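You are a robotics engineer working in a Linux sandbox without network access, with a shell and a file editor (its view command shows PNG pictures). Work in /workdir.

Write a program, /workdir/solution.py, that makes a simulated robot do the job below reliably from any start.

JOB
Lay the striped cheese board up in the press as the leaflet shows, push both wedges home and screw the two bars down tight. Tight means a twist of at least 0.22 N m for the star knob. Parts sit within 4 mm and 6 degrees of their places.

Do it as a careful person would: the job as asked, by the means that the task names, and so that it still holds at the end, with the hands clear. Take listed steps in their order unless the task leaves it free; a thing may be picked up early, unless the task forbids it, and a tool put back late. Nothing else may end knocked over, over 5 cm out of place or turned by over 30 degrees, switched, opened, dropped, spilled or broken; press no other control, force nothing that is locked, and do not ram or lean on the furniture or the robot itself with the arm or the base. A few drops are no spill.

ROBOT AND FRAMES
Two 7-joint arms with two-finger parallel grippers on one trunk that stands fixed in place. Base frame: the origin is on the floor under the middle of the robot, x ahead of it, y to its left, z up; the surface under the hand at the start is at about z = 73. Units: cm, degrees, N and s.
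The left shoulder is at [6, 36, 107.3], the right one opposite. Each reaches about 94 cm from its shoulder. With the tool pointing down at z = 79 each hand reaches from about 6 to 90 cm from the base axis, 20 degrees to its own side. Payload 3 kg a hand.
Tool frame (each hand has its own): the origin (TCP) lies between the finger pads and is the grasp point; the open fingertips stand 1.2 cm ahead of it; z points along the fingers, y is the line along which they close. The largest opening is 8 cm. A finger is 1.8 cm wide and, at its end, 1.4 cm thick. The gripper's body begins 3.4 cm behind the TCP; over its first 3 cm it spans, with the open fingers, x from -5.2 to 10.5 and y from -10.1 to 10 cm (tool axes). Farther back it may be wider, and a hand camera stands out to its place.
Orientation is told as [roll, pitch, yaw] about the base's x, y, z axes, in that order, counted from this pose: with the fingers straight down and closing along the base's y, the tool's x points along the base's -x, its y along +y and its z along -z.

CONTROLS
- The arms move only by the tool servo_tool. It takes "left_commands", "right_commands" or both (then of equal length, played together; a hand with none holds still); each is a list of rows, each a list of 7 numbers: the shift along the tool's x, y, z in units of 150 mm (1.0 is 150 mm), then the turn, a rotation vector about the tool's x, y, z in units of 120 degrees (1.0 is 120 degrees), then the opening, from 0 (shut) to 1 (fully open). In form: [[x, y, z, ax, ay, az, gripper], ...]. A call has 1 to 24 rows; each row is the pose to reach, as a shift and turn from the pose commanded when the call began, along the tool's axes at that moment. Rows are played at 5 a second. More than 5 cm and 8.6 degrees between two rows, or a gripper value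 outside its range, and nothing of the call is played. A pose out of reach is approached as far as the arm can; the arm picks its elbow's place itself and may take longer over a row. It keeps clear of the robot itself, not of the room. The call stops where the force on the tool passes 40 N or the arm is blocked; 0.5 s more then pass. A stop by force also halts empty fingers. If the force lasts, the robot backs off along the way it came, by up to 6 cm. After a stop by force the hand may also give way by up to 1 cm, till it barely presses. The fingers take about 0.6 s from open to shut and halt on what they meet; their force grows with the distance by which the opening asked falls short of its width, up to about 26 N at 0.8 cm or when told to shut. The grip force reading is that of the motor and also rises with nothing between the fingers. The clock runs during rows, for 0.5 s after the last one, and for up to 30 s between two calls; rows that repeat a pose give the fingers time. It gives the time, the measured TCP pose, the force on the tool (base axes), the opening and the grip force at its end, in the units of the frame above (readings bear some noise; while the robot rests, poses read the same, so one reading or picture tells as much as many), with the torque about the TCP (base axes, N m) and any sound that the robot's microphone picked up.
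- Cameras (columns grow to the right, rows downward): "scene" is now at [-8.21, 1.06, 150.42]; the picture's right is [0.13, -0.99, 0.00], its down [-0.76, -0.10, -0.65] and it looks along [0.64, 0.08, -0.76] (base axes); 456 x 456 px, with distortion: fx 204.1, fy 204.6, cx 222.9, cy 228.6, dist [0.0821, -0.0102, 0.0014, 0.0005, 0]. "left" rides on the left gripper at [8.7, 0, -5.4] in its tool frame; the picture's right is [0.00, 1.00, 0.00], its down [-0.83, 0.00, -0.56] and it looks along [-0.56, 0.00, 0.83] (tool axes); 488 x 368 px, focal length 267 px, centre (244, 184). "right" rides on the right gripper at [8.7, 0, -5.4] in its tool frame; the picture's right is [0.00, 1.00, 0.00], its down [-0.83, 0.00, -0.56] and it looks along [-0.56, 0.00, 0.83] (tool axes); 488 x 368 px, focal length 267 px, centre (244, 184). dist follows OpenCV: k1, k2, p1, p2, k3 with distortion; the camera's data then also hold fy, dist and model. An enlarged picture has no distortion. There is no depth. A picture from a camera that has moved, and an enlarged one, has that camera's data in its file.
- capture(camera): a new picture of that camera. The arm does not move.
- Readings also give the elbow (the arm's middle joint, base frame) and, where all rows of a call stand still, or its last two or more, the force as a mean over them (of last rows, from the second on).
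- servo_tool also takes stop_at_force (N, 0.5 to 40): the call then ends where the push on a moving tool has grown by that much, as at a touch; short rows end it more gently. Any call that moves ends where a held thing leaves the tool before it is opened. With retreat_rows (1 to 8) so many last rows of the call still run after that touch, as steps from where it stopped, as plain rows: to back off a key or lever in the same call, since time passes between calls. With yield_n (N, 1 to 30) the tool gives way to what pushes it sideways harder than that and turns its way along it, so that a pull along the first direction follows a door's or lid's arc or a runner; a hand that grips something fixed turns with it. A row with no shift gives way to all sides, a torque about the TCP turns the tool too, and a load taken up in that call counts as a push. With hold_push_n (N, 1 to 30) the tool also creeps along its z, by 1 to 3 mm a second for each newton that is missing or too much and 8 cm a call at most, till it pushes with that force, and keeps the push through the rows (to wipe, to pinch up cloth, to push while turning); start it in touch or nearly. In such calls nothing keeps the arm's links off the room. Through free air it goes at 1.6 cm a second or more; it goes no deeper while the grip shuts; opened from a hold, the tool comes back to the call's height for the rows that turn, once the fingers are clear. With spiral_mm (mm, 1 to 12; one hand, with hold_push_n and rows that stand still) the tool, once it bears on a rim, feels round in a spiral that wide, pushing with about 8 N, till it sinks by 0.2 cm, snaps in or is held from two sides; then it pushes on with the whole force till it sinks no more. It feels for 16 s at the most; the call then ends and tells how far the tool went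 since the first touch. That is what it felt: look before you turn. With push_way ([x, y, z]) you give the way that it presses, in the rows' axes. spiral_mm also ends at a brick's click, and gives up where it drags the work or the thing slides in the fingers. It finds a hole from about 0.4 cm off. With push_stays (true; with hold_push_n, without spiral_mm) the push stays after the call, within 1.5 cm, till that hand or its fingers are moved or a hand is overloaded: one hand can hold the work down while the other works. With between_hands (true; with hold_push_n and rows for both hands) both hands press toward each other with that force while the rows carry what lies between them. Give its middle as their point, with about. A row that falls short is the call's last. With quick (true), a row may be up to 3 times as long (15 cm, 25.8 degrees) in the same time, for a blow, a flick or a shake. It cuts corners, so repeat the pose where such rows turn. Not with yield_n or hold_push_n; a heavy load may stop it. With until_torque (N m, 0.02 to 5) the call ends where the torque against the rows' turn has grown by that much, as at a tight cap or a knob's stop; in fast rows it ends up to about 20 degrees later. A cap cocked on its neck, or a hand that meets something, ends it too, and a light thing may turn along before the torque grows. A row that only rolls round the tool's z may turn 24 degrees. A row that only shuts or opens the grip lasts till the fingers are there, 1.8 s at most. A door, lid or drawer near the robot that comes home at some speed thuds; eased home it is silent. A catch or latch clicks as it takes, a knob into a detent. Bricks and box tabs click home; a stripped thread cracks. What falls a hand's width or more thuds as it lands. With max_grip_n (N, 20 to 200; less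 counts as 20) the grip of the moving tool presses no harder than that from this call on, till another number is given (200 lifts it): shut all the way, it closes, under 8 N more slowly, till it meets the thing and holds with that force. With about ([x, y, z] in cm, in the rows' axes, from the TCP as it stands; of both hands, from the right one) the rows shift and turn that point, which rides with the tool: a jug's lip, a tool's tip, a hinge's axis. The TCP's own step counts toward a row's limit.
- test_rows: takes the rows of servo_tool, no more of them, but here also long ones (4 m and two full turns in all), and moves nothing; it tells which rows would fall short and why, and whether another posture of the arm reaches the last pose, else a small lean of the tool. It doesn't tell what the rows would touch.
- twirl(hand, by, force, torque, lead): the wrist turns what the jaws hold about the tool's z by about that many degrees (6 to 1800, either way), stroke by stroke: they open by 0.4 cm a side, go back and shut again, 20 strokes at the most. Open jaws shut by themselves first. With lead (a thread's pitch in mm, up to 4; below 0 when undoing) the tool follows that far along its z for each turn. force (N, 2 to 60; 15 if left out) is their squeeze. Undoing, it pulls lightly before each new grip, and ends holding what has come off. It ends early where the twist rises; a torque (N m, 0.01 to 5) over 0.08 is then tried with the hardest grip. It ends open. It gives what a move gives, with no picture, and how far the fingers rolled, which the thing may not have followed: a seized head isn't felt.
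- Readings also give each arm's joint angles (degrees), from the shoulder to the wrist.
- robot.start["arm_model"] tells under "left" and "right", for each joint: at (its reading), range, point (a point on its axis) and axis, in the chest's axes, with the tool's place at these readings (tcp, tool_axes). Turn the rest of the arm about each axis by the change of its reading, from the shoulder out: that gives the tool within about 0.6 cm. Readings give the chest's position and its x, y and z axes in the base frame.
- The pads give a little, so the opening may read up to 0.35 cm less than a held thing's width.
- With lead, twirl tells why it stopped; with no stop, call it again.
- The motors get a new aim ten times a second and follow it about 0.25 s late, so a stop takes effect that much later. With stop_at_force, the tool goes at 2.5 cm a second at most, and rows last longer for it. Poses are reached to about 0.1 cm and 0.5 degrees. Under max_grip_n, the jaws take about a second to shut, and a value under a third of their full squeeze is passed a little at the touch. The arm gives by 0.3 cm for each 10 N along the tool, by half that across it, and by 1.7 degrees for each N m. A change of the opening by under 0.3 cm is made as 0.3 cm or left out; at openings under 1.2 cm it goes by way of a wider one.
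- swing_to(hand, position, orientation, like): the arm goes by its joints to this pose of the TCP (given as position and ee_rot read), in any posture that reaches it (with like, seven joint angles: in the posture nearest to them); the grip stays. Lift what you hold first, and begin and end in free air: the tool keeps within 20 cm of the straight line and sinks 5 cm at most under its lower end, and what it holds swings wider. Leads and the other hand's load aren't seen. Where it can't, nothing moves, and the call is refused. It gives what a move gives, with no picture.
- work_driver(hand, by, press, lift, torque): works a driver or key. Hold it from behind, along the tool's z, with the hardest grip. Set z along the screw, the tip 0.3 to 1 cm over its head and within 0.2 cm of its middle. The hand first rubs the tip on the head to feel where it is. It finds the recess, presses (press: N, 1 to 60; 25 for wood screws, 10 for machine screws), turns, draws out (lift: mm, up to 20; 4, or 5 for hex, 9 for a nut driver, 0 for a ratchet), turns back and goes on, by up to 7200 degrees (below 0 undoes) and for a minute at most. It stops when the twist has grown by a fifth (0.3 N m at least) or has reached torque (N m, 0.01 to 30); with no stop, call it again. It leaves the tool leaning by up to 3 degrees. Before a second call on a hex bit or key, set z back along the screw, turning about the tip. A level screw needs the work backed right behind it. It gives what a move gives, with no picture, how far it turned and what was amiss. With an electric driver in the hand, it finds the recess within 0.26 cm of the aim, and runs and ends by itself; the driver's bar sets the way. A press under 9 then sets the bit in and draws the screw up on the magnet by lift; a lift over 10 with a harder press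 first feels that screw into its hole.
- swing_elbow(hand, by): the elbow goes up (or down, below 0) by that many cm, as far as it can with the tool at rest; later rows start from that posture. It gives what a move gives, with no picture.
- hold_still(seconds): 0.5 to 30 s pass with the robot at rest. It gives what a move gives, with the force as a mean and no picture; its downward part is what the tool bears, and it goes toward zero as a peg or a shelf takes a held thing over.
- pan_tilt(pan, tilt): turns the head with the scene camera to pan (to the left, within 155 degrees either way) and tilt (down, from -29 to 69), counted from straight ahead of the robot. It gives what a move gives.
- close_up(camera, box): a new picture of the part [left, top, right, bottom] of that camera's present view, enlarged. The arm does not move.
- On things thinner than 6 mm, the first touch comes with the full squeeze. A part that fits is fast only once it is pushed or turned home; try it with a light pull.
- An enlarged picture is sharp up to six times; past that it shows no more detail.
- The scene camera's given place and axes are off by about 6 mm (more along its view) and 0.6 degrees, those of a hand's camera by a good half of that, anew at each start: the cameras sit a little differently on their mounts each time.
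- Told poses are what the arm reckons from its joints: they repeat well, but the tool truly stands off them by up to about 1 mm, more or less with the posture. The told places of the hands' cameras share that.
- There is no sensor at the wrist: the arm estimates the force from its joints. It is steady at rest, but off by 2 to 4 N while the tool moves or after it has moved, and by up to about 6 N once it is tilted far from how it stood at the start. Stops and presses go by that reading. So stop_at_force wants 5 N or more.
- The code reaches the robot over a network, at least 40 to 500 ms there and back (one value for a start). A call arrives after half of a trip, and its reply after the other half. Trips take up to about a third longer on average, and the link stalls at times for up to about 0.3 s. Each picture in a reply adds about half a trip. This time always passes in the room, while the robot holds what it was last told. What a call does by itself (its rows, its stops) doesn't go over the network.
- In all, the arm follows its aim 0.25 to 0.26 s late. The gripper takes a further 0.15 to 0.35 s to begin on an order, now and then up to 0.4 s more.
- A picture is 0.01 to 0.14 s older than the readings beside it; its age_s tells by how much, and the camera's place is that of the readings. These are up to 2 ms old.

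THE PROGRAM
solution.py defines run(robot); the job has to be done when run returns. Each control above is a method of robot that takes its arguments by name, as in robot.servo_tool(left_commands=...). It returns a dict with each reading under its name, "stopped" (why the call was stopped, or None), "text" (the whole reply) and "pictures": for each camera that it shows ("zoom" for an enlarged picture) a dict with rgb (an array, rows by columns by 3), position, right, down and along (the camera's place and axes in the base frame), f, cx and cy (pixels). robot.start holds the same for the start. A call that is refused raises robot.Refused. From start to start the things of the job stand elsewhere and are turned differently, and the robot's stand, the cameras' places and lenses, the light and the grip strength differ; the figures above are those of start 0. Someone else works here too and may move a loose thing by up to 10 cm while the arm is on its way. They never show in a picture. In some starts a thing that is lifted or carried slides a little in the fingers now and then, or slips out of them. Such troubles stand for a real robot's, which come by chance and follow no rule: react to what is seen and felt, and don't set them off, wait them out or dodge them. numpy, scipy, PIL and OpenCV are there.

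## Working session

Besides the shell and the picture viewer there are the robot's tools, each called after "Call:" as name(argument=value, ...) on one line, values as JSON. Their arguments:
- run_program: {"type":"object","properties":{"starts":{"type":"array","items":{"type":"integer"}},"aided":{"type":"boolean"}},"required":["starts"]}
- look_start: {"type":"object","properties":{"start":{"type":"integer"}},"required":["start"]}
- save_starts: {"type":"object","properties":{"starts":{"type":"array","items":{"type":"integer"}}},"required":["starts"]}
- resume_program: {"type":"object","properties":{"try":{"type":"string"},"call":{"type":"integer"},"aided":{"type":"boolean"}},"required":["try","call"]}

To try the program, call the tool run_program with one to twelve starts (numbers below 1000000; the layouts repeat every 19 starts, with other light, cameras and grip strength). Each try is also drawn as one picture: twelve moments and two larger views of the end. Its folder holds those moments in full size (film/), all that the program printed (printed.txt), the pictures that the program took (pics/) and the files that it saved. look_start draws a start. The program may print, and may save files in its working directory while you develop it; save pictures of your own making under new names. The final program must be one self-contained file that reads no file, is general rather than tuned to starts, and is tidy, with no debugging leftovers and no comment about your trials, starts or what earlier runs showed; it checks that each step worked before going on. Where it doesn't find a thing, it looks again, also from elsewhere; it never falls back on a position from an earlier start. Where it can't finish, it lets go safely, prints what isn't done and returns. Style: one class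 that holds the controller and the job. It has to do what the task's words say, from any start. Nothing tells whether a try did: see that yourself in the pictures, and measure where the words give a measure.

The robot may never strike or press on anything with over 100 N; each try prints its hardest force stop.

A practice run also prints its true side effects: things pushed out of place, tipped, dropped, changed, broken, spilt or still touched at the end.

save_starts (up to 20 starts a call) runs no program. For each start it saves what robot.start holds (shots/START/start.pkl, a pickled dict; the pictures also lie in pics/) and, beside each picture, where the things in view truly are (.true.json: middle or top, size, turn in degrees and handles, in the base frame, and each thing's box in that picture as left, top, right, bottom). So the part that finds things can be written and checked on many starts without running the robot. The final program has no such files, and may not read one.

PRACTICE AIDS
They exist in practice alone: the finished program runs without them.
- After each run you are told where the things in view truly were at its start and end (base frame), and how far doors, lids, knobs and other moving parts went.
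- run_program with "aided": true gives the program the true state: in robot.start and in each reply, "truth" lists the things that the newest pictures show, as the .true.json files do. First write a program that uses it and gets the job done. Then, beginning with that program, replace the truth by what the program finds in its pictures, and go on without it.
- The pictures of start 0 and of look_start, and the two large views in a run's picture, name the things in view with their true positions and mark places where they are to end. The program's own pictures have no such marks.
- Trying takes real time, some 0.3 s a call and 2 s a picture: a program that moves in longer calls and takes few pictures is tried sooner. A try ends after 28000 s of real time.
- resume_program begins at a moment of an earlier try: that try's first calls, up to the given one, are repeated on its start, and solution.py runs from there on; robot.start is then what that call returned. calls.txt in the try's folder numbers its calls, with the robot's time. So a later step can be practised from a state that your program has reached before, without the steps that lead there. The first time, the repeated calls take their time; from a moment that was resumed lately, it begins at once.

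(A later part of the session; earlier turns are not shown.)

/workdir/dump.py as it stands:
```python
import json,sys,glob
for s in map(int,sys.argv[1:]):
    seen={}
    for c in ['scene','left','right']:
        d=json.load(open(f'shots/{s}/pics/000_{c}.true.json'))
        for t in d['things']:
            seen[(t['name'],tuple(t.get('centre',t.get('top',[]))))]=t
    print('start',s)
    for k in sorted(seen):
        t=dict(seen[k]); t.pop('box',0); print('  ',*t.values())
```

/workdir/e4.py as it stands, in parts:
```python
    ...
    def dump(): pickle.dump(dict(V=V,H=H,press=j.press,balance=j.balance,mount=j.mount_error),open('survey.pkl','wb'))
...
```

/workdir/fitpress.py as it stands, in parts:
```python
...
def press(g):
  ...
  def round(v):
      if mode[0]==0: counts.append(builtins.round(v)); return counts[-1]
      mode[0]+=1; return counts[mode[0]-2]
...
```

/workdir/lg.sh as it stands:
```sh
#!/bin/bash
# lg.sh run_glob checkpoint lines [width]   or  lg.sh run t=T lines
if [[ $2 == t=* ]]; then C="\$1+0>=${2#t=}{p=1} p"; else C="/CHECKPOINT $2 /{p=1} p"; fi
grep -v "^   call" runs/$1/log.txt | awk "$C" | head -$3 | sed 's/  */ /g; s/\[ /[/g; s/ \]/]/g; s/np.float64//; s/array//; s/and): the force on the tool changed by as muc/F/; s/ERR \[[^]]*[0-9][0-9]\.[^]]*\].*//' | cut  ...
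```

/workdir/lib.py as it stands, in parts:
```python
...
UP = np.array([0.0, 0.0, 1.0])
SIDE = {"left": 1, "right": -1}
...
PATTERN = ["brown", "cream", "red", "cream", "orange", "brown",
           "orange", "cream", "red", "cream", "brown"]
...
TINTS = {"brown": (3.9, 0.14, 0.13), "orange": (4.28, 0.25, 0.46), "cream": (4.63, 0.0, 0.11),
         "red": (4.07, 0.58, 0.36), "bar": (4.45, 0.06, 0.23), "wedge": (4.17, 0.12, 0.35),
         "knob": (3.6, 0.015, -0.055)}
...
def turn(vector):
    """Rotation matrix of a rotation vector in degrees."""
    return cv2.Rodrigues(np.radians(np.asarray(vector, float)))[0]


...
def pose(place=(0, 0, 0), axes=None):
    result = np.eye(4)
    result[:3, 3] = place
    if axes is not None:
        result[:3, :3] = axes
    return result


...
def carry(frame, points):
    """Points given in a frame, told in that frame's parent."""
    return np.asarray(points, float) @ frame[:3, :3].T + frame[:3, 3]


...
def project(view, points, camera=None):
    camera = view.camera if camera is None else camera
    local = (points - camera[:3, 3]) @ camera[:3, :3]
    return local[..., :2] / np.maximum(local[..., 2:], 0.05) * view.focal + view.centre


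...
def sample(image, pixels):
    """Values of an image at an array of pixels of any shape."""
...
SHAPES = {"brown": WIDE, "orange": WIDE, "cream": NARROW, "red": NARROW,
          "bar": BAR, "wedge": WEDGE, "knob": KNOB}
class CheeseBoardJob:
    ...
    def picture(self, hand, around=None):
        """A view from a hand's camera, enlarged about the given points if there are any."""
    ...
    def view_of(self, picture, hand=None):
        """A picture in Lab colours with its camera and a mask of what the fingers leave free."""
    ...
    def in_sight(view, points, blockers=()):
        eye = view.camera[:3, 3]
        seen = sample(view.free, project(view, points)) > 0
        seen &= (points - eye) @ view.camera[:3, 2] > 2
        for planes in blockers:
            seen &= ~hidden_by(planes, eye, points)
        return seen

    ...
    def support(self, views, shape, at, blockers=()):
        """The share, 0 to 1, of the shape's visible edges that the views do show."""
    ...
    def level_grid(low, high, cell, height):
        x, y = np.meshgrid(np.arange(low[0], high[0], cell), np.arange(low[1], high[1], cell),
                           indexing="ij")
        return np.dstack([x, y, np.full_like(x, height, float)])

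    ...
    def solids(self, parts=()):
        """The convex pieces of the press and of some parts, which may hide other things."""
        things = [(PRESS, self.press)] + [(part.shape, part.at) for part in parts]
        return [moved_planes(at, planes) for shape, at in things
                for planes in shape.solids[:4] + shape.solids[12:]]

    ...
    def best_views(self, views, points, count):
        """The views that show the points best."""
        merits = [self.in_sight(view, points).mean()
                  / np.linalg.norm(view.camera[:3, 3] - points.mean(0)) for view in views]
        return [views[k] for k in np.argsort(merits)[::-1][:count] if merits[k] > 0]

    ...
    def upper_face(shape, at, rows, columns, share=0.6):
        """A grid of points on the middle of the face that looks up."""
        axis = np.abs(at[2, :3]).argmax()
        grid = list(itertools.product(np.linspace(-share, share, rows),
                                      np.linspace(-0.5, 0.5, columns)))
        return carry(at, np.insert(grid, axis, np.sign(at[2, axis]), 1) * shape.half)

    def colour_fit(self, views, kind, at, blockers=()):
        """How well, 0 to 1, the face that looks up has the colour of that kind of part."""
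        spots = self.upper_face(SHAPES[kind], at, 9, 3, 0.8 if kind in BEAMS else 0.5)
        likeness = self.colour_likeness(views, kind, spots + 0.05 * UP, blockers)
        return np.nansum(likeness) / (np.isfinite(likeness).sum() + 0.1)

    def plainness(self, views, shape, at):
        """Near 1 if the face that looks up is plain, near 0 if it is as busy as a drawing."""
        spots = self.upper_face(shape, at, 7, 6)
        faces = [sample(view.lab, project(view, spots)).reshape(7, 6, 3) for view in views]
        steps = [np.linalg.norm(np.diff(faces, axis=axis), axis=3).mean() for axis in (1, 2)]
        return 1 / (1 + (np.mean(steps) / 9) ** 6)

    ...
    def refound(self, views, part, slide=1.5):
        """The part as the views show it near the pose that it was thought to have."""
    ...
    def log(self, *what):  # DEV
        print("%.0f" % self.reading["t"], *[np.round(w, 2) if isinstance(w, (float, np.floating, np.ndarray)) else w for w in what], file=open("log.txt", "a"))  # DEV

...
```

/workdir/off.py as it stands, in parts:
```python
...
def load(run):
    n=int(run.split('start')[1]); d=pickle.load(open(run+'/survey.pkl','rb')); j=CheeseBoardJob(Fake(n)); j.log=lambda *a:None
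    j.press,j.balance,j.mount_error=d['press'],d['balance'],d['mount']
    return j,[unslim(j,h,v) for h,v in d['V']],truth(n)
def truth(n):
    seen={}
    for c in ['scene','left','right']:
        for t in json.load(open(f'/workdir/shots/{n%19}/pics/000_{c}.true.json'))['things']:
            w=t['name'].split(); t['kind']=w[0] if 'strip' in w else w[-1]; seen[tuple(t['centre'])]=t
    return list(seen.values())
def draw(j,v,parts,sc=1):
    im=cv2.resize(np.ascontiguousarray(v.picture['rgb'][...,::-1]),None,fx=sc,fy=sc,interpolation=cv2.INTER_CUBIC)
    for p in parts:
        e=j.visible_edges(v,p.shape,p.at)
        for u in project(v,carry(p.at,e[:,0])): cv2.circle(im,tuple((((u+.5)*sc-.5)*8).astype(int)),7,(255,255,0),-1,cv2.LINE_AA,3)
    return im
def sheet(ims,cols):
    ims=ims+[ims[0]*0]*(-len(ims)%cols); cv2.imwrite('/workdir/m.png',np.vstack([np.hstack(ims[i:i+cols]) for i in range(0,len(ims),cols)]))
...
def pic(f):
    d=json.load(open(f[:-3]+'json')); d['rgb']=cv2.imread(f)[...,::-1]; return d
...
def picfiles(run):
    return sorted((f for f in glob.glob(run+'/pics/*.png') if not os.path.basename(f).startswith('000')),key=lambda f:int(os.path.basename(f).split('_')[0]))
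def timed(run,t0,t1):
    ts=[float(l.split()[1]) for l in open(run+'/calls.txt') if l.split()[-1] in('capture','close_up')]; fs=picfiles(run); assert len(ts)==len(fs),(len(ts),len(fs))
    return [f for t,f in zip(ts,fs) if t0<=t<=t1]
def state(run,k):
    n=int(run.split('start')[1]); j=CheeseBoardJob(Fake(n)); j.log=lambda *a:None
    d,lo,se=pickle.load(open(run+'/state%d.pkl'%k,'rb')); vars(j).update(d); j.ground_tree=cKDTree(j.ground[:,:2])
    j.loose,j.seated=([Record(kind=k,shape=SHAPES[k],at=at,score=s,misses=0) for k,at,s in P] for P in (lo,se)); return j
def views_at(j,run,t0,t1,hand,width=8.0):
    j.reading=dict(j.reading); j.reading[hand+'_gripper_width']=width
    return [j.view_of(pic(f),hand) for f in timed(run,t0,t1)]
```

View /workdir/m.png

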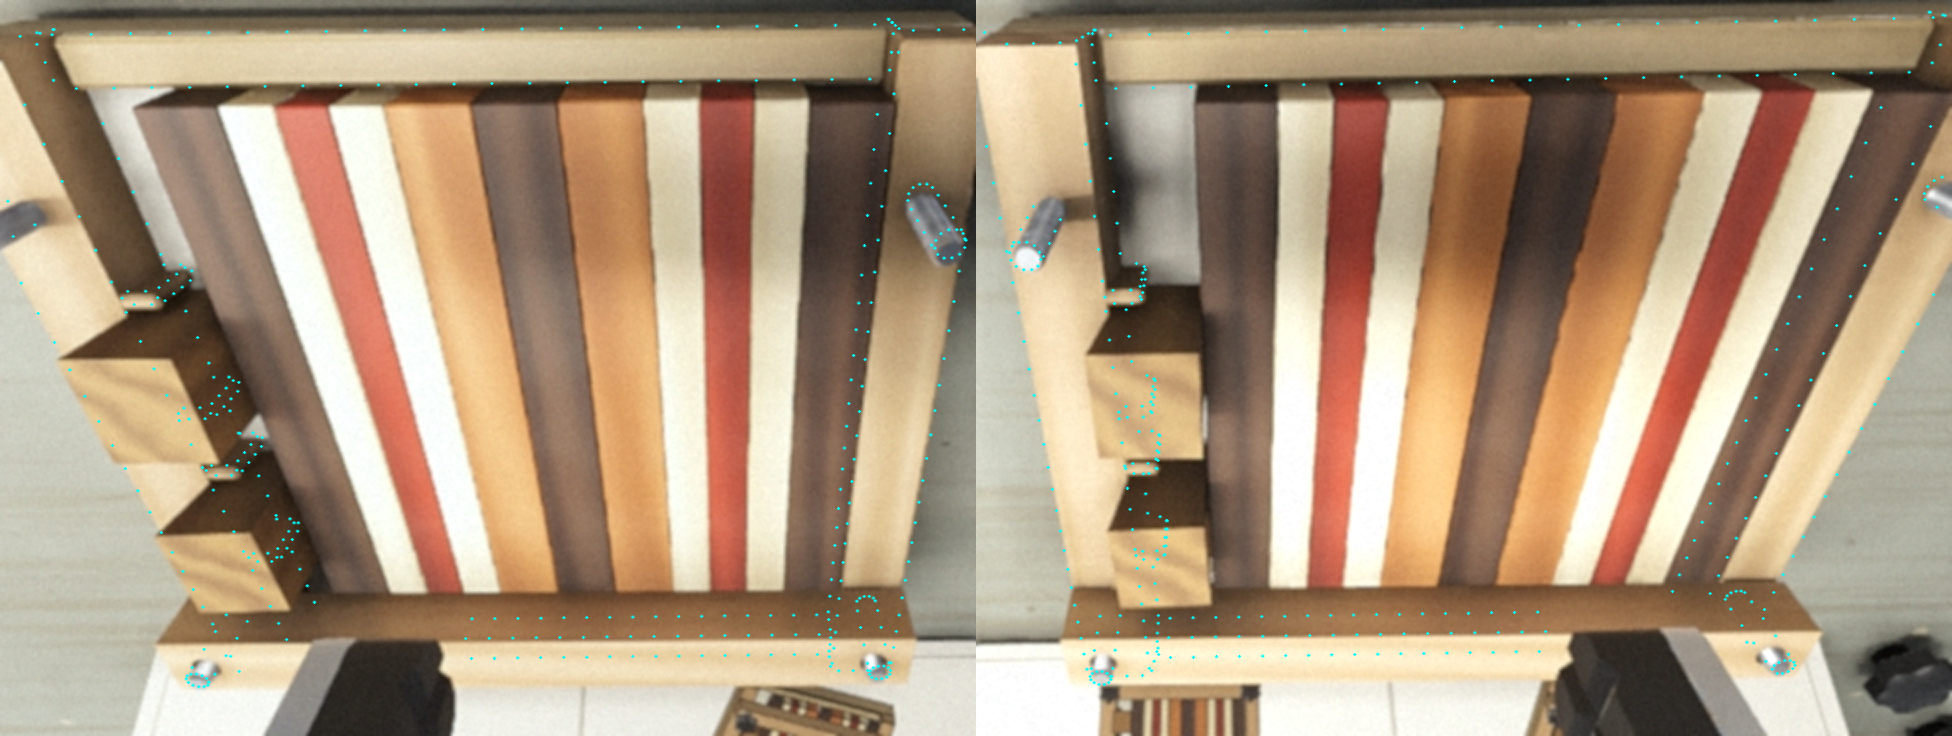

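```bash
cd /workdir
./lg.sh 021_start1 t=0 40 | grep -v joints| cut -c1-110; ./lg.sh 021_start1 5 32 | grep -v joints | cut -c1-130
```

```text
61 calibrated left 18 [66.3 6.25 76.91] 0.01 [-0.11 -0.21 0.26] [0.14 0.01 -0.29] 0.73
122 calibrated right 20 [66.33 6.21 76.89] -0.04 [-0. 0.15 -0.44] [0.05 -0.03 -0.07] 0.76
130 found red [69.11 -29.86 75.25] 0 3 0.82
130 found orange [68.85 -11.37 75.21] 1 1 0.79
130 found bar [53.07 -34.91 75.44] -8 1 0.79
130 found cream [68.8 -16.05 75.24] -179 178 0.78
130 found bar [46.42 13.92 75.08] -108 10 0.78
130 found brown [69.08 -25.22 75.31] 180 90 0.75
130 found orange [68.49 42.31 75.32] -1 3 0.71
130 found cream [68.78 -20.62 75.32] -179 1 0.71
130 found cream [68.47 28.5 75.32] -1 1 0.66
130 found cream [44.84 39.27 74.94] 50 6 0.63
130 found red [69.1 33.07 75.29] -180 1 0.62
130 found knob [83.69 47.95 75.28] 13 0 0.73
130 found knob [73.15 -38.48 75.38] 14 0 0.69
130 found knob [92.52 43.46 75.25] -3 0 0.69
130 found wedge [94.43 -26.11 76.49] 87 0 0.85
130 found wedge [84.64 -30.96 76.49] -138 0 0.83
164 inspected brown [68.49 23.86 75.26] [1. -0.01 0.] [-0.01 -1. 0.01] 0.43 ERR [-0.01 0.06 -0.04] yaw -91.0 t
170 inspected knob [91.6 31.36 75.26] [0.99 0.15 -0.] [0. -0. 1.] 0.66 
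176 inspected brown [68.77 37.65 75.25] [-1. -0.01 0.] [0. 0.01 1.] 0.44 ERR [-0.03 0.05 -0.05] yaw -89.0 tilt
176 CHECKPOINT 0 call 138
176 STEP brown [0. 10.1 1.1]
176 straighten right [17.8, -37.8, -38.4, 152.1, -25.4, 61.6, -1.9]
178 straightened [-29.6, -30.5, 7.1, 153.4, 4.2, 56.8, -25.8] None
186 inspected brown [69.07 -25.24 75.29] [-1. 0. 0.] [-0. -0.01 -1.] 0.67 ERR [-0.03 -0.04 -0.01] yaw -90.0 ti
190 last look right [0.01 0.04 -0.] 0.62 cost 0.08 rot [0.0, 0.1, -0.1] grip [-4.5 0. 0.62]
195 closed 2.15 2.2 [0.02 -0.05 -0.01]
197 load 2.15 [0.57 0.61 0.5 0.55] [-0.03 0. 0.15] [0. 0.48 -0.02] ERR [0.05 -0.05 -0.2] yaw -90.0 tilt 0
200 load 2.15 [0.39 0.55 0.51 0.46] [0.06 -0. 0.62] [-0. 5.83 -0.] ERR [0.01 0.01 -0.1] yaw -90.0 tilt 6
200 aim right [0. -0.01 0.] 0.13 0.51
207 down -0.14 [-0.01 0.03] [-0.5 -0.6 2.3] hand): the force on the tool changed by as mu
207 load 2.15 [0.61 0.6 0.57 0.5] [-0.05 -0. -0.] [-0. -0.14 0.04] ERR [0.07 -0.05 -0.12] yaw -90.0 tilt 0
221 pushed right [0.06 0.01 0.07] [-1.1 -4.6 0.4] False
228 press right [66.29 6.18 76.89] -0.09 0.66
228 confirm brown [-0.01 0.06 -0.14] [88.33 -0.22 0.09] 0.45 ERR [0. -0.02 -0.01] yaw -90.0 tilt 0
228 CHECKPOINT 1 call 173
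228 STEP cream [0. 8.3 1.1]
521 CHECKPOINT 5 call 370
521 STEP brown [0. 1.5 1.1]
521 searching brown left
588 inspected brown [68.47 23.83 75.25] [-1. 0.01 -0.] [0.01 1. -0.02] 0.45 ERR [-0.03 0.03 -0.05] yaw -91.0 tilt 0
592 inspected brown [68.78 37.63 75.23] [-1. -0.02 0.] [-0. 0.01 -1.] 0.45 ERR [-0.02 0.03 -0.07] yaw -89.0 tilt 0
592 searching brown right
658 inspected brown [68.46 23.86 75.3] [1. -0.01 -0.] [0. 0.01 1.] 0.41 ERR [-0.04 0.06 -0.] yaw -91.0 tilt 0
658 searching brown left
724 inspected brown [68.47 23.83 75.31] [-1. 0.01 -0.] [0.01 1. -0.02] 0.43 ERR [-0.03 0.03 0.01] yaw -91.0 tilt 0
724 searching brown right
790 inspected brown [68.78 37.63 75.27] [-1. -0.02 0.] [0.02 -1. -0.] 0.44 ERR [-0.02 0.03 -0.03] yaw -89.0 tilt 0
793 last look left [0.02 -0.01 -0.] 0.33 cost 0.05 rot [0.2, 0.2, 0.7] grip [-4.5 0. 0.62]
793 TROUBLE the brown is not where it was
798 inspected brown [68.78 37.62 75.23] [-1. -0.02 -0.] [-0. -0. 1.] 0.45 ERR [-0.02 0.02 -0.07] yaw -89.0 tilt 0
800 last look left [0.02 -0.01 -0.] 0.37 cost 0.7 rot [0.2, -0.2, 0.6] grip [-4.5 0. 0.62]
807 closed 2.15 2.2 [0.02 -0.03 -0.04]
808 load 2.15 [0.65 0.51 0.53 0.47] [-0.06 -0.02 0.] [-0. -0.48 -0.09] ERR [0.04 -0.01 -0.08] yaw -89.0 tilt 0
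811 load 2.15 [0.65 0.65 0.56 0.58] [0.04 0.01 -0.] [-0. 0.73 0.03] ERR [-0. -0.08 -0.07] yaw -90.0 tilt 1
811 aim left [0.01 -0.06 0.] 0.1 0.65
818 down -0.03 [0.02 -0.04] [-1.6 1.6 4.5] F
818 load 2.15 [0.63 0.4 0.63 0.56] [0.04 0.01 0.01] [-0. -0.23 0.03] ERR [-0.04 -0.05 -0.04] yaw -90.0 tilt 0
832 pushed left [-0.07 0.06 0.05] [0. -3.5 1.2] False
839 press left [66.29 6.23 76.89] 0.08 0.63
839 confirm brown [-0.08 0.04 0.03] [90.67 0.1 -0.23] 0.62 ERR [0.08 0.03 -0.01] yaw -90.0 tilt 0
839 CHECKPOINT 6 call 605
839 STEP orange [0. -0.7 1.1]
849 inspected orange [68.78 -11.4 75.25] [1. 0.01 0.] [-0. -0.01 1.] 0.73 ERR [-0.02 -0. -0.05] yaw -89.0 tilt 0
```

```bash
cd /workdir && python3 dump.py 1 | cut -c1-110 | head -30; python3 - <<'E'
from off import *
fs=timed('runs/021_start1',0,125); print(len(fs))
fs=[f for f in fs if 'scene' not in f and 'zoom' not in f][2:]
sel=fs[8:29][::3]+fs[37:58][::3]
sheet([cv2.resize(cv2.imread(f),(390,294),interpolation=cv2.INTER_AREA) for f in sel],5)
E
```

```text
start 1
   brown hardwood strip [68.5, 23.8, 75.3] [2.2, 22.0, 2.2] -91.0 0 [74.2, 76.4]
   brown hardwood strip [68.8, 37.6, 75.3] [2.2, 22.0, 2.2] -89.0 0 [74.2, 76.4]
   brown hardwood strip [69.1, -25.2, 75.3] [2.2, 22.0, 2.2] -90.0 0 [74.2, 76.4]
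   clamping bar [46.4, 13.9, 75.1] [27.2, 2.6, 2.4] 72.0 9 [73.0, 77.1]
   clamping bar [53.1, -34.9, 75.4] [27.2, 2.6, 2.4] 173.0 0 [74.2, 76.6]
   cream hardwood strip [44.8, 39.2, 74.9] [1.4, 22.0, 2.2] 140.0 6 [73.0, 76.8]
   cream hardwood strip [68.5, 28.4, 75.3] [1.4, 22.0, 2.2] -91.0 0 [74.2, 76.4]
   cream hardwood strip [68.8, -20.6, 75.3] [1.4, 22.0, 2.2] -89.0 0 [74.2, 76.4]
   cream hardwood strip [68.8, -16.0, 75.3] [1.4, 22.0, 2.2] -89.0 0 [74.2, 76.4]
   oak wedge [84.7, -30.9, 76.5] [3.1, 3.6, 4.6] -138.0 0 [74.2, 78.8]
   oak wedge [94.4, -26.0, 76.5] [3.1, 3.6, 4.6] 87.0 0 [74.2, 78.8]
   orange hardwood strip [68.5, 42.2, 75.3] [2.2, 22.0, 2.2] -91.0 0 [74.2, 76.4]
   orange hardwood strip [68.8, -11.4, 75.3] [2.2, 22.0, 2.2] -89.0 0 [74.2, 76.4]
   red hardwood strip [69.1, -29.8, 75.3] [1.4, 22.0, 2.2] -90.0 0 [74.2, 76.4]
   red hardwood strip [69.1, 33.0, 75.3] [1.4, 22.0, 2.2] -90.0 0 [74.2, 76.4]
   star knob [92.5, 43.4, 75.3] [3.6, 3.6, 2.3] 87.0 0 [74.2, 76.5]
62
```

View /workdir/m.png

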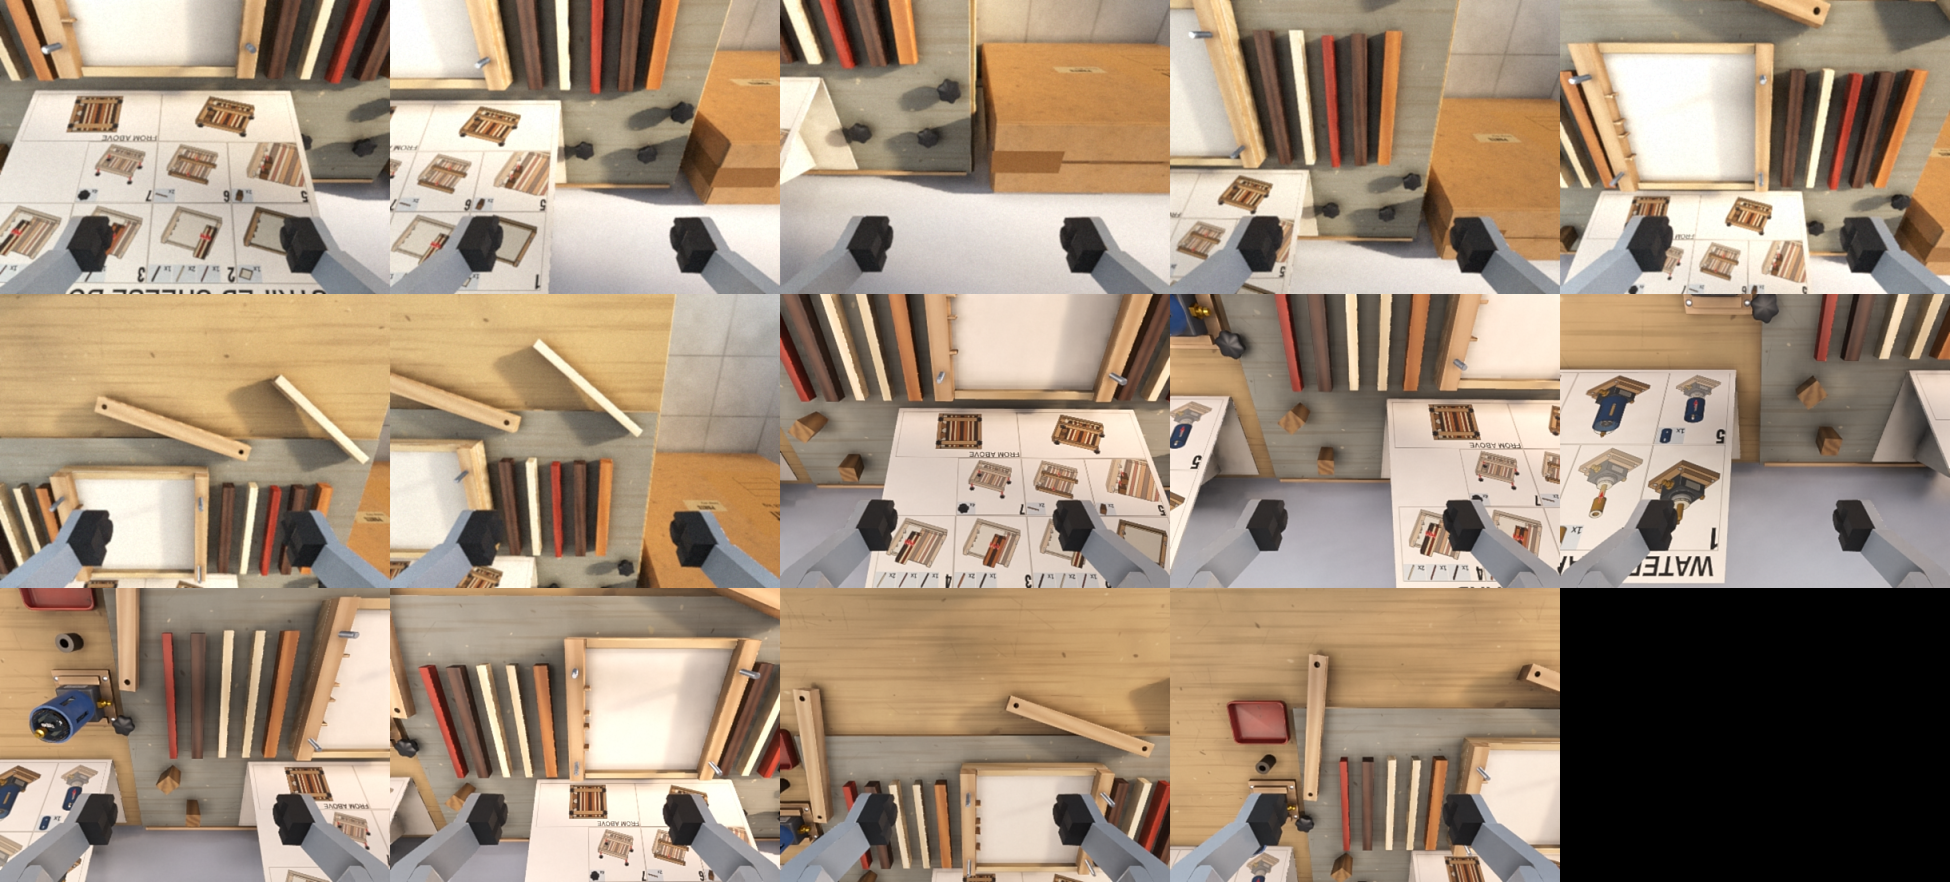

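```bash
cd /workdir && cat >> off.py <<'E'
def parts_of(j,V,p,bl=()):
    s=j.support(V,p.shape,p.at,bl); e=[round(j.support(V,x,p.at,bl),2) for x in p.shape.ends]; c=j.colour_fit(V,p.kind,p.at,bl)
    print(p.kind,p.at[:3,3],p.at[:3,2],'score %.2f sup %.2f'%(p.score,s),e,'col %.2f'%c,j.last_tint,'plain %.2f'%j.plainness(V,p.shape,p.at))
def part(kind,at): return Record(kind=kind,shape=SHAPES[kind],at=at,score=.5,misses=0)
E
cat > t30.py <<'E'
from off import *
run='runs/021_start1'; j=state(run,0)
for t0,t1,c in ((155,165,(68.5,23.8,75.3)),(171,177,(68.8,37.6,75.3))):
    V=views_at(j,run,t0,t1,'left',8); print(len(V))
    p=j.refound(V,part('brown',pose(c))); parts_of(j,V,p,j.solids(j.loose))
    for v in V: parts_of(j,[v],p,j.solids(j.loose))
sheet([draw(j,v,[p],2) for v in V],2)
E
python3 t30.py; ./lg.sh 021_start11 t=0 30 | grep -E "knob" | cut -c1-110; ./lg.sh 021_start11 15 70 | grep -v joints | cut -c1-120
```

```text
2
brown [68.49 23.86 75.26] [-0.01 -1.    0.01] score 0.43 sup 0.67 [np.float64(0.62), np.float64(0.66)] col 0.44 [3.92 0.21 0.27] plain 1.00
brown [68.49 23.86 75.26] [-0.01 -1.    0.01] score 0.43 sup 0.62 [np.float64(0.53), np.float64(0.56)] col 0.57 [4.   0.19 0.23] plain 1.00
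brown [68.49 23.86 75.26] [-0.01 -1.    0.01] score 0.43 sup 0.68 [np.float64(0.58), np.float64(0.55)] col 0.32 [3.92 0.21 0.27] plain 0.99
2
brown [68.77 37.65 75.25] [ 0.01 -1.    0.01] score 0.44 sup 0.75 [np.float64(0.66), np.float64(0.74)] col 0.37 [4.06 0.19 0.23] plain 1.00
brown [68.77 37.65 75.25] [ 0.01 -1.    0.01] score 0.44 sup 0.76 [np.float64(0.59), np.float64(0.62)] col 0.26 [3.88 0.22 0.26] plain 0.99
brown [68.77 37.65 75.25] [ 0.01 -1.    0.01] score 0.44 sup 0.70 [np.float64(0.6), np.float64(0.62)] col 0.47 [4.06 0.19 0.23] plain 1.00
143 found knob [91.98 41.54 74.97] 9 0 0.77
143 found knob [86.71 35.01 75.22] 8 0 0.74
180 inspected knob [94.09 32.95 75.27] [1. 0.07 -0.] [0. 0. 1.] 0.6 ERR [2.19 -8.55 -0.03] yaw 98.0 tilt 0
191 inspected knob [72.36 -39.81 74.67] [0.86 0.51 0.] [-0. -0. 1.] 0.29 
198 inspected knob [85.03 -60.8 76.23] [-0.34 -0.94 -0.07] [-0.54 0.25 -0.8] 0.42 
208 inspected knob [62.9 34.55 74.57] [0.99 0. 0.11] [-0.01 -1. 0.08] 0.19 
1106 CHECKPOINT 15 call 704
1106 STEP knob [8.22 12.27 5.75]
1106 straighten left [2.7, 29.8, 36.3, 103.5, -21.5, 54.0, 48.1]
1112 straightened [-31.1, -30.4, 8.6, 153.1, 4.9, 57.1, -26.5] None
1121 inspected knob [86.73 35.03 75.28] [0.99 0.14 0.] [-0. -0. 1.] 0.69 ERR [-5.17 -6.47 -0.02] yaw 99.0 tilt 0
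1130 last look left [0.06 -0.02 0.] 0.59 cost 8.21 rot [16.0, 0.1, -112.3] grip [-0. -0. 1.05]
1136 closed 3.51 3.56 [-0.03 -0.04 0.21]
1138 load 3.51 [0.3 0.12 0.09 0.12] [-0.01 -0.01 -0.02] [0. -0.49 -0.] ERR [-5.78 -6.2 3.37] yaw 99.0 tilt 0
1142 load 3.51 [0.34 0.09 0.08 0.07] [0.03 -0.01 0.02] [-0. -0.15 0.] 
1142 aim left [0.07 -0.08 0.] -0.05 0.46
1147 down 0.14 [0.01 -0.06] [-2.3 -0.8 1.2] nd): the force on the tool changed by as much
1171 twirl 170.0 [0.09 -0.06 1.81] 16.8 the grip shut on nothing
1180 press left [66.18 6.32 76.9] 0.16 0.53
1180 confirm knob [-0.06 0.12 0.01] [0. -0. 13.31] 0.08 
1180 searching knob left
1225 found knob [69.66 24.2 75.19] 21 12 0.59
1225 searching knob right
1328 inspected knob [72.44 -39.69 74.34] [0.85 0.53 0.04] [0.01 -0.1 1.] 0.22 
1335 inspected knob [85.28 -61.71 75.71] [-0.45 -0.88 0.13] [-0.48 0.12 -0.87] 0.33 
1335 searching knob left
1380 searching knob right
1446 found knob [72.18 -39.56 75.21] 29 29 0.68
1468 inspected knob [72.28 -39.6 75.12] [0.85 0.46 0.26] [-0.01 -0.49 0.87] 0.29 
1468 searching knob right
1513 found knob [72.19 -39.59 75.17] 28 28 0.68
1535 inspected knob [72.26 -39.65 75.07] [0.86 0.46 0.23] [0.01 -0.47 0.88] 0.27 
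1535 searching knob right
1580 found knob [72.23 -39.61 75.09] 28 28 0.68
1603 inspected knob [72.26 -39.64 75.11] [0.86 0.45 0.23] [0.01 -0.47 0.88] 0.36 
1615 last look right [0.04 0.02 0.] 0.13 cost 22.85 rot [4.9, 26.4, 46.2] grip [-0.42 0. 1.28]
1615 TROUBLE the knob is not where it was
1621 inspected knob [72.28 -39.61 75.07] [0.86 0.45 0.23] [0.01 -0.47 0.88] 0.35 
1635 last look right [0.04 0. 0.] 0.69 cost 23.34 rot [15.4, 26.2, 70.5] grip [-0.48 0. 1.22]
1641 TROUBLE the fingers find no room round the knob
1648 inspected knob [72.26 -39.63 75.11] [0.86 0.46 0.23] [0.01 -0.47 0.88] 0.32 
1661 last look right [0.04 0.01 0.] 0.56 cost 24.03 rot [-0.9, 32.2, 58.1] grip [-0.18 0. 0.61]
1665 TROUBLE the fingers find no room round the knob
1672 inspected knob [72.25 -39.65 75.14] [0.86 0.46 0.23] [0.01 -0.47 0.88] 0.32 
1672 drag knob [-0.92 0.38 0.] -1.34 ((90.0), ([0., -0., 0.]))
```

View /workdir/m.png

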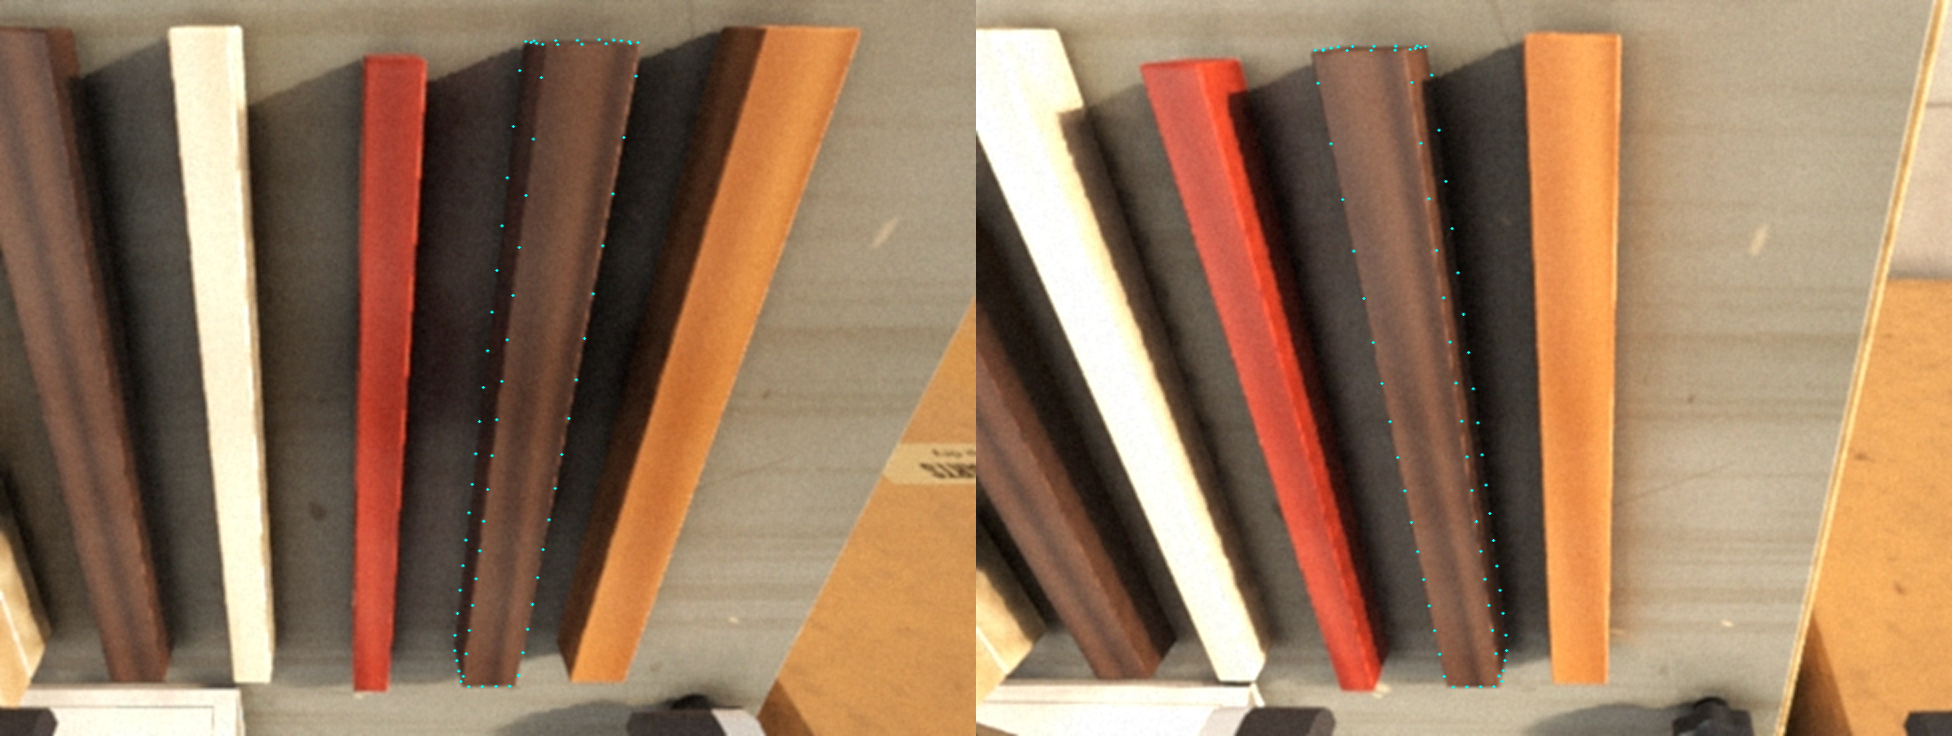

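```bash
cd /workdir && ls -d runs/*/state0.pkl | wc -l; cat > t31.py <<'E'
from off import *
D=[]
for f in sorted(glob.glob('runs/*/state0.pkl')):
    run=os.path.dirname(f); j=state(run,0); n=int(run.split('start')[1])
    fs=picfiles(run)
    if len(fs)<62: continue
    fs=fs[[i for i,f in enumerate(fs) if 'zoom' in f][0]+1:]
    for h in SIDE:
        V=[j.view_of(pic(f),h) for f in [f for f in fs if h in f][:29]]
        def rgb(v,P): return sample(np.float32(v.picture['rgb']),project(v,P))[j.in_sight(v,P)]
        paper=carry(j.press,j.level_grid((-8,-8),(8,8),1.,0).reshape(-1,3))
        rails=carry(j.press,[(x,y,1.92) for x in np.arange(-6,6.1,.5) for y in (-12.8,-12,12,12.8)]+[(x,y,1.05) for y in np.arange(-8,8.1,.5) for x in (-11.8,11.8)])
        d=dict(run=run,h=h,bal=j.balance[h],paper=[rgb(v,paper) for v in V[:8]],rails=[rgb(v,rails) for v in V],parts=[])
        for t in truth(n):
            if t['tilt']>12 or (t['centre'][1]>j.press[1,3])!=(h=='left'): continue
            k=t['kind']; at=pose(t['centre'],turn(UP*(t['yaw']+(90 if k in PATTERN else 0))))
            P=j.upper_face(SHAPES[k],at,9,3,.3 if t['tilt']>2 else .6); W=j.best_views(V[8:],P,7)[::2]
            d['parts'].append((k,[rgb(v,P) for v in W]))
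        D.append(d)
pickle.dump(D,open('colours.pkl','wb')); print(len(D))
E
python3 t31.py; cat > t32.py <<'E'
from off import *
D=pickle.load(open('colours.pkl','rb'))
def tints(c):
    lab=cv2.cvtColor(np.float32(np.clip(c/255,0,1))[None],cv2.COLOR_RGB2Lab)[0]; L=lab[:,:1]+16
    return np.hstack([np.log(L),lab[:,1:]/L])
R=np.array([np.median(np.vstack(d['rails']),0) for d in D]); print('rails',R.mean(0),R.std(0),R.max(0)); print((R*[d['bal'] for d in D]).mean(0))
for name,f in dict(none=lambda d,r:1,cur=lambda d,r:d['bal'],rail=lambda d,r:(R.mean(0)/r)/(R.mean()/r.mean()),half=lambda d,r:np.sqrt(d['bal']*(R.mean(0)/r)/(R.mean()/r.mean()))).items():
    print(name)
    for k in TINTS:
        T=np.array([np.median(tints(np.vstack(c)*f(d,r)),0) for d,r in zip(D,R) for kk,c in d['parts'] if kk==k and len(c)])
        print('  %-7s'%k,len(T),T.mean(0),(T.std(0)*100).round(1),T.min(0),T.max(0))
E
python3 t32.py
```

```text
15
30
rails [206.8  179.64 141.54] [17.35 16.26 14.93] [236.49 205.9  165.92]
[199.62 178.87 147.4 ]
none
  brown   45 [3.9  0.15 0.19] [12.7  3.8  6.7] [3.63 0.07 0.06] [4.16 0.23 0.32]
  orange  30 [4.25 0.27 0.48] [15.2  5.9  5. ] [3.97 0.13 0.4 ] [4.53 0.37 0.59]
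  cream   60 [4.6  0.01 0.15] [8.1 2.3 5.1] [ 4.41 -0.04  0.05] [4.75 0.05 0.25]
  red     30 [4.08 0.59 0.41] [11.7  5.2  6.4] [3.81 0.47 0.3 ] [4.3  0.71 0.53]
  bar     29 [4.49 0.06 0.26] [10.   3.   5.5] [ 4.28 -0.01  0.13] [4.62 0.11 0.37]
  wedge   30 [4.21 0.14 0.38] [11.2  4.4  5.1] [3.93 0.04 0.31] [4.38 0.21 0.48]
  knob    15 [ 3.47  0.02 -0.02] [9.  1.6 5.9] [ 3.31 -0.01 -0.12] [3.62 0.05 0.09]
cur
  brown   45 [3.89 0.13 0.15] [12.6  2.1  3.5] [3.62 0.1  0.09] [4.16 0.19 0.23]
  orange  30 [4.24 0.24 0.45] [15.1  5.   3.2] [3.95 0.17 0.4 ] [4.5  0.31 0.55]
  cream   60 [ 4.6  -0.01  0.1 ] [8.1 1.3 2.7] [ 4.39 -0.06  0.02] [4.74 0.01 0.16]
  red     30 [4.07 0.57 0.37] [11.6  3.7  3.6] [3.78 0.5  0.31] [4.3  0.66 0.48]
  bar     29 [4.48 0.04 0.21] [10.   1.7  2.9] [4.26 0.01 0.15] [4.61 0.08 0.27]
  wedge   30 [4.2  0.11 0.34] [11.1  1.3  2. ] [3.92 0.08 0.3 ] [4.37 0.14 0.38]
  knob    15 [ 3.46  0.01 -0.06] [8.8 0.8 2.5] [ 3.31  0.   -0.09] [ 3.62  0.03 -0.01]
rail
  brown   45 [3.9  0.15 0.19] [12.6  2.2  2.9] [3.63 0.12 0.15] [4.17 0.2  0.26]
  orange  30 [4.25 0.27 0.48] [15.1  5.   2.7] [3.96 0.2  0.44] [4.51 0.34 0.57]
  cream   60 [4.6  0.   0.15] [8.  1.5 2.7] [ 4.4  -0.05  0.04] [4.74 0.03 0.19]
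  red     30 [4.08 0.59 0.41] [11.7  3.2  3. ] [3.79 0.53 0.37] [4.31 0.67 0.5 ]
  bar     29 [4.49 0.06 0.26] [10.   2.   2.6] [4.27 0.03 0.2 ] [4.62 0.1  0.32]
  wedge   30 [4.21 0.13 0.38] [11.1  1.2  1.8] [3.93 0.11 0.34] [4.39 0.16 0.41]
  knob    15 [ 3.47  0.02 -0.01] [8.8 1.2 2.1] [ 3.31  0.   -0.04] [3.62 0.05 0.03]
half
  brown   45 [3.89 0.14 0.17] [12.6  2.1  3.1] [3.63 0.11 0.13] [4.16 0.19 0.25]
  orange  30 [4.25 0.26 0.46] [15.1  5.   2.9] [3.96 0.18 0.42] [4.51 0.32 0.56]
  cream   60 [ 4.6  -0.    0.13] [8.1 1.3 2.6] [ 4.4  -0.06  0.03] [4.74 0.02 0.17]
  red     30 [4.07 0.58 0.39] [11.6  3.4  3.2] [3.79 0.52 0.34] [4.31 0.67 0.49]
  bar     29 [4.48 0.05 0.24] [10.   1.7  2.6] [4.27 0.03 0.18] [4.62 0.09 0.29]
  wedge   30 [4.2  0.12 0.36] [11.1  1.1  1.8] [3.92 0.1  0.32] [4.38 0.15 0.39]
  knob    15 [ 3.46  0.02 -0.04] [8.8 0.9 2.2] [ 3.31  0.   -0.06] [3.62 0.04 0.01]
```

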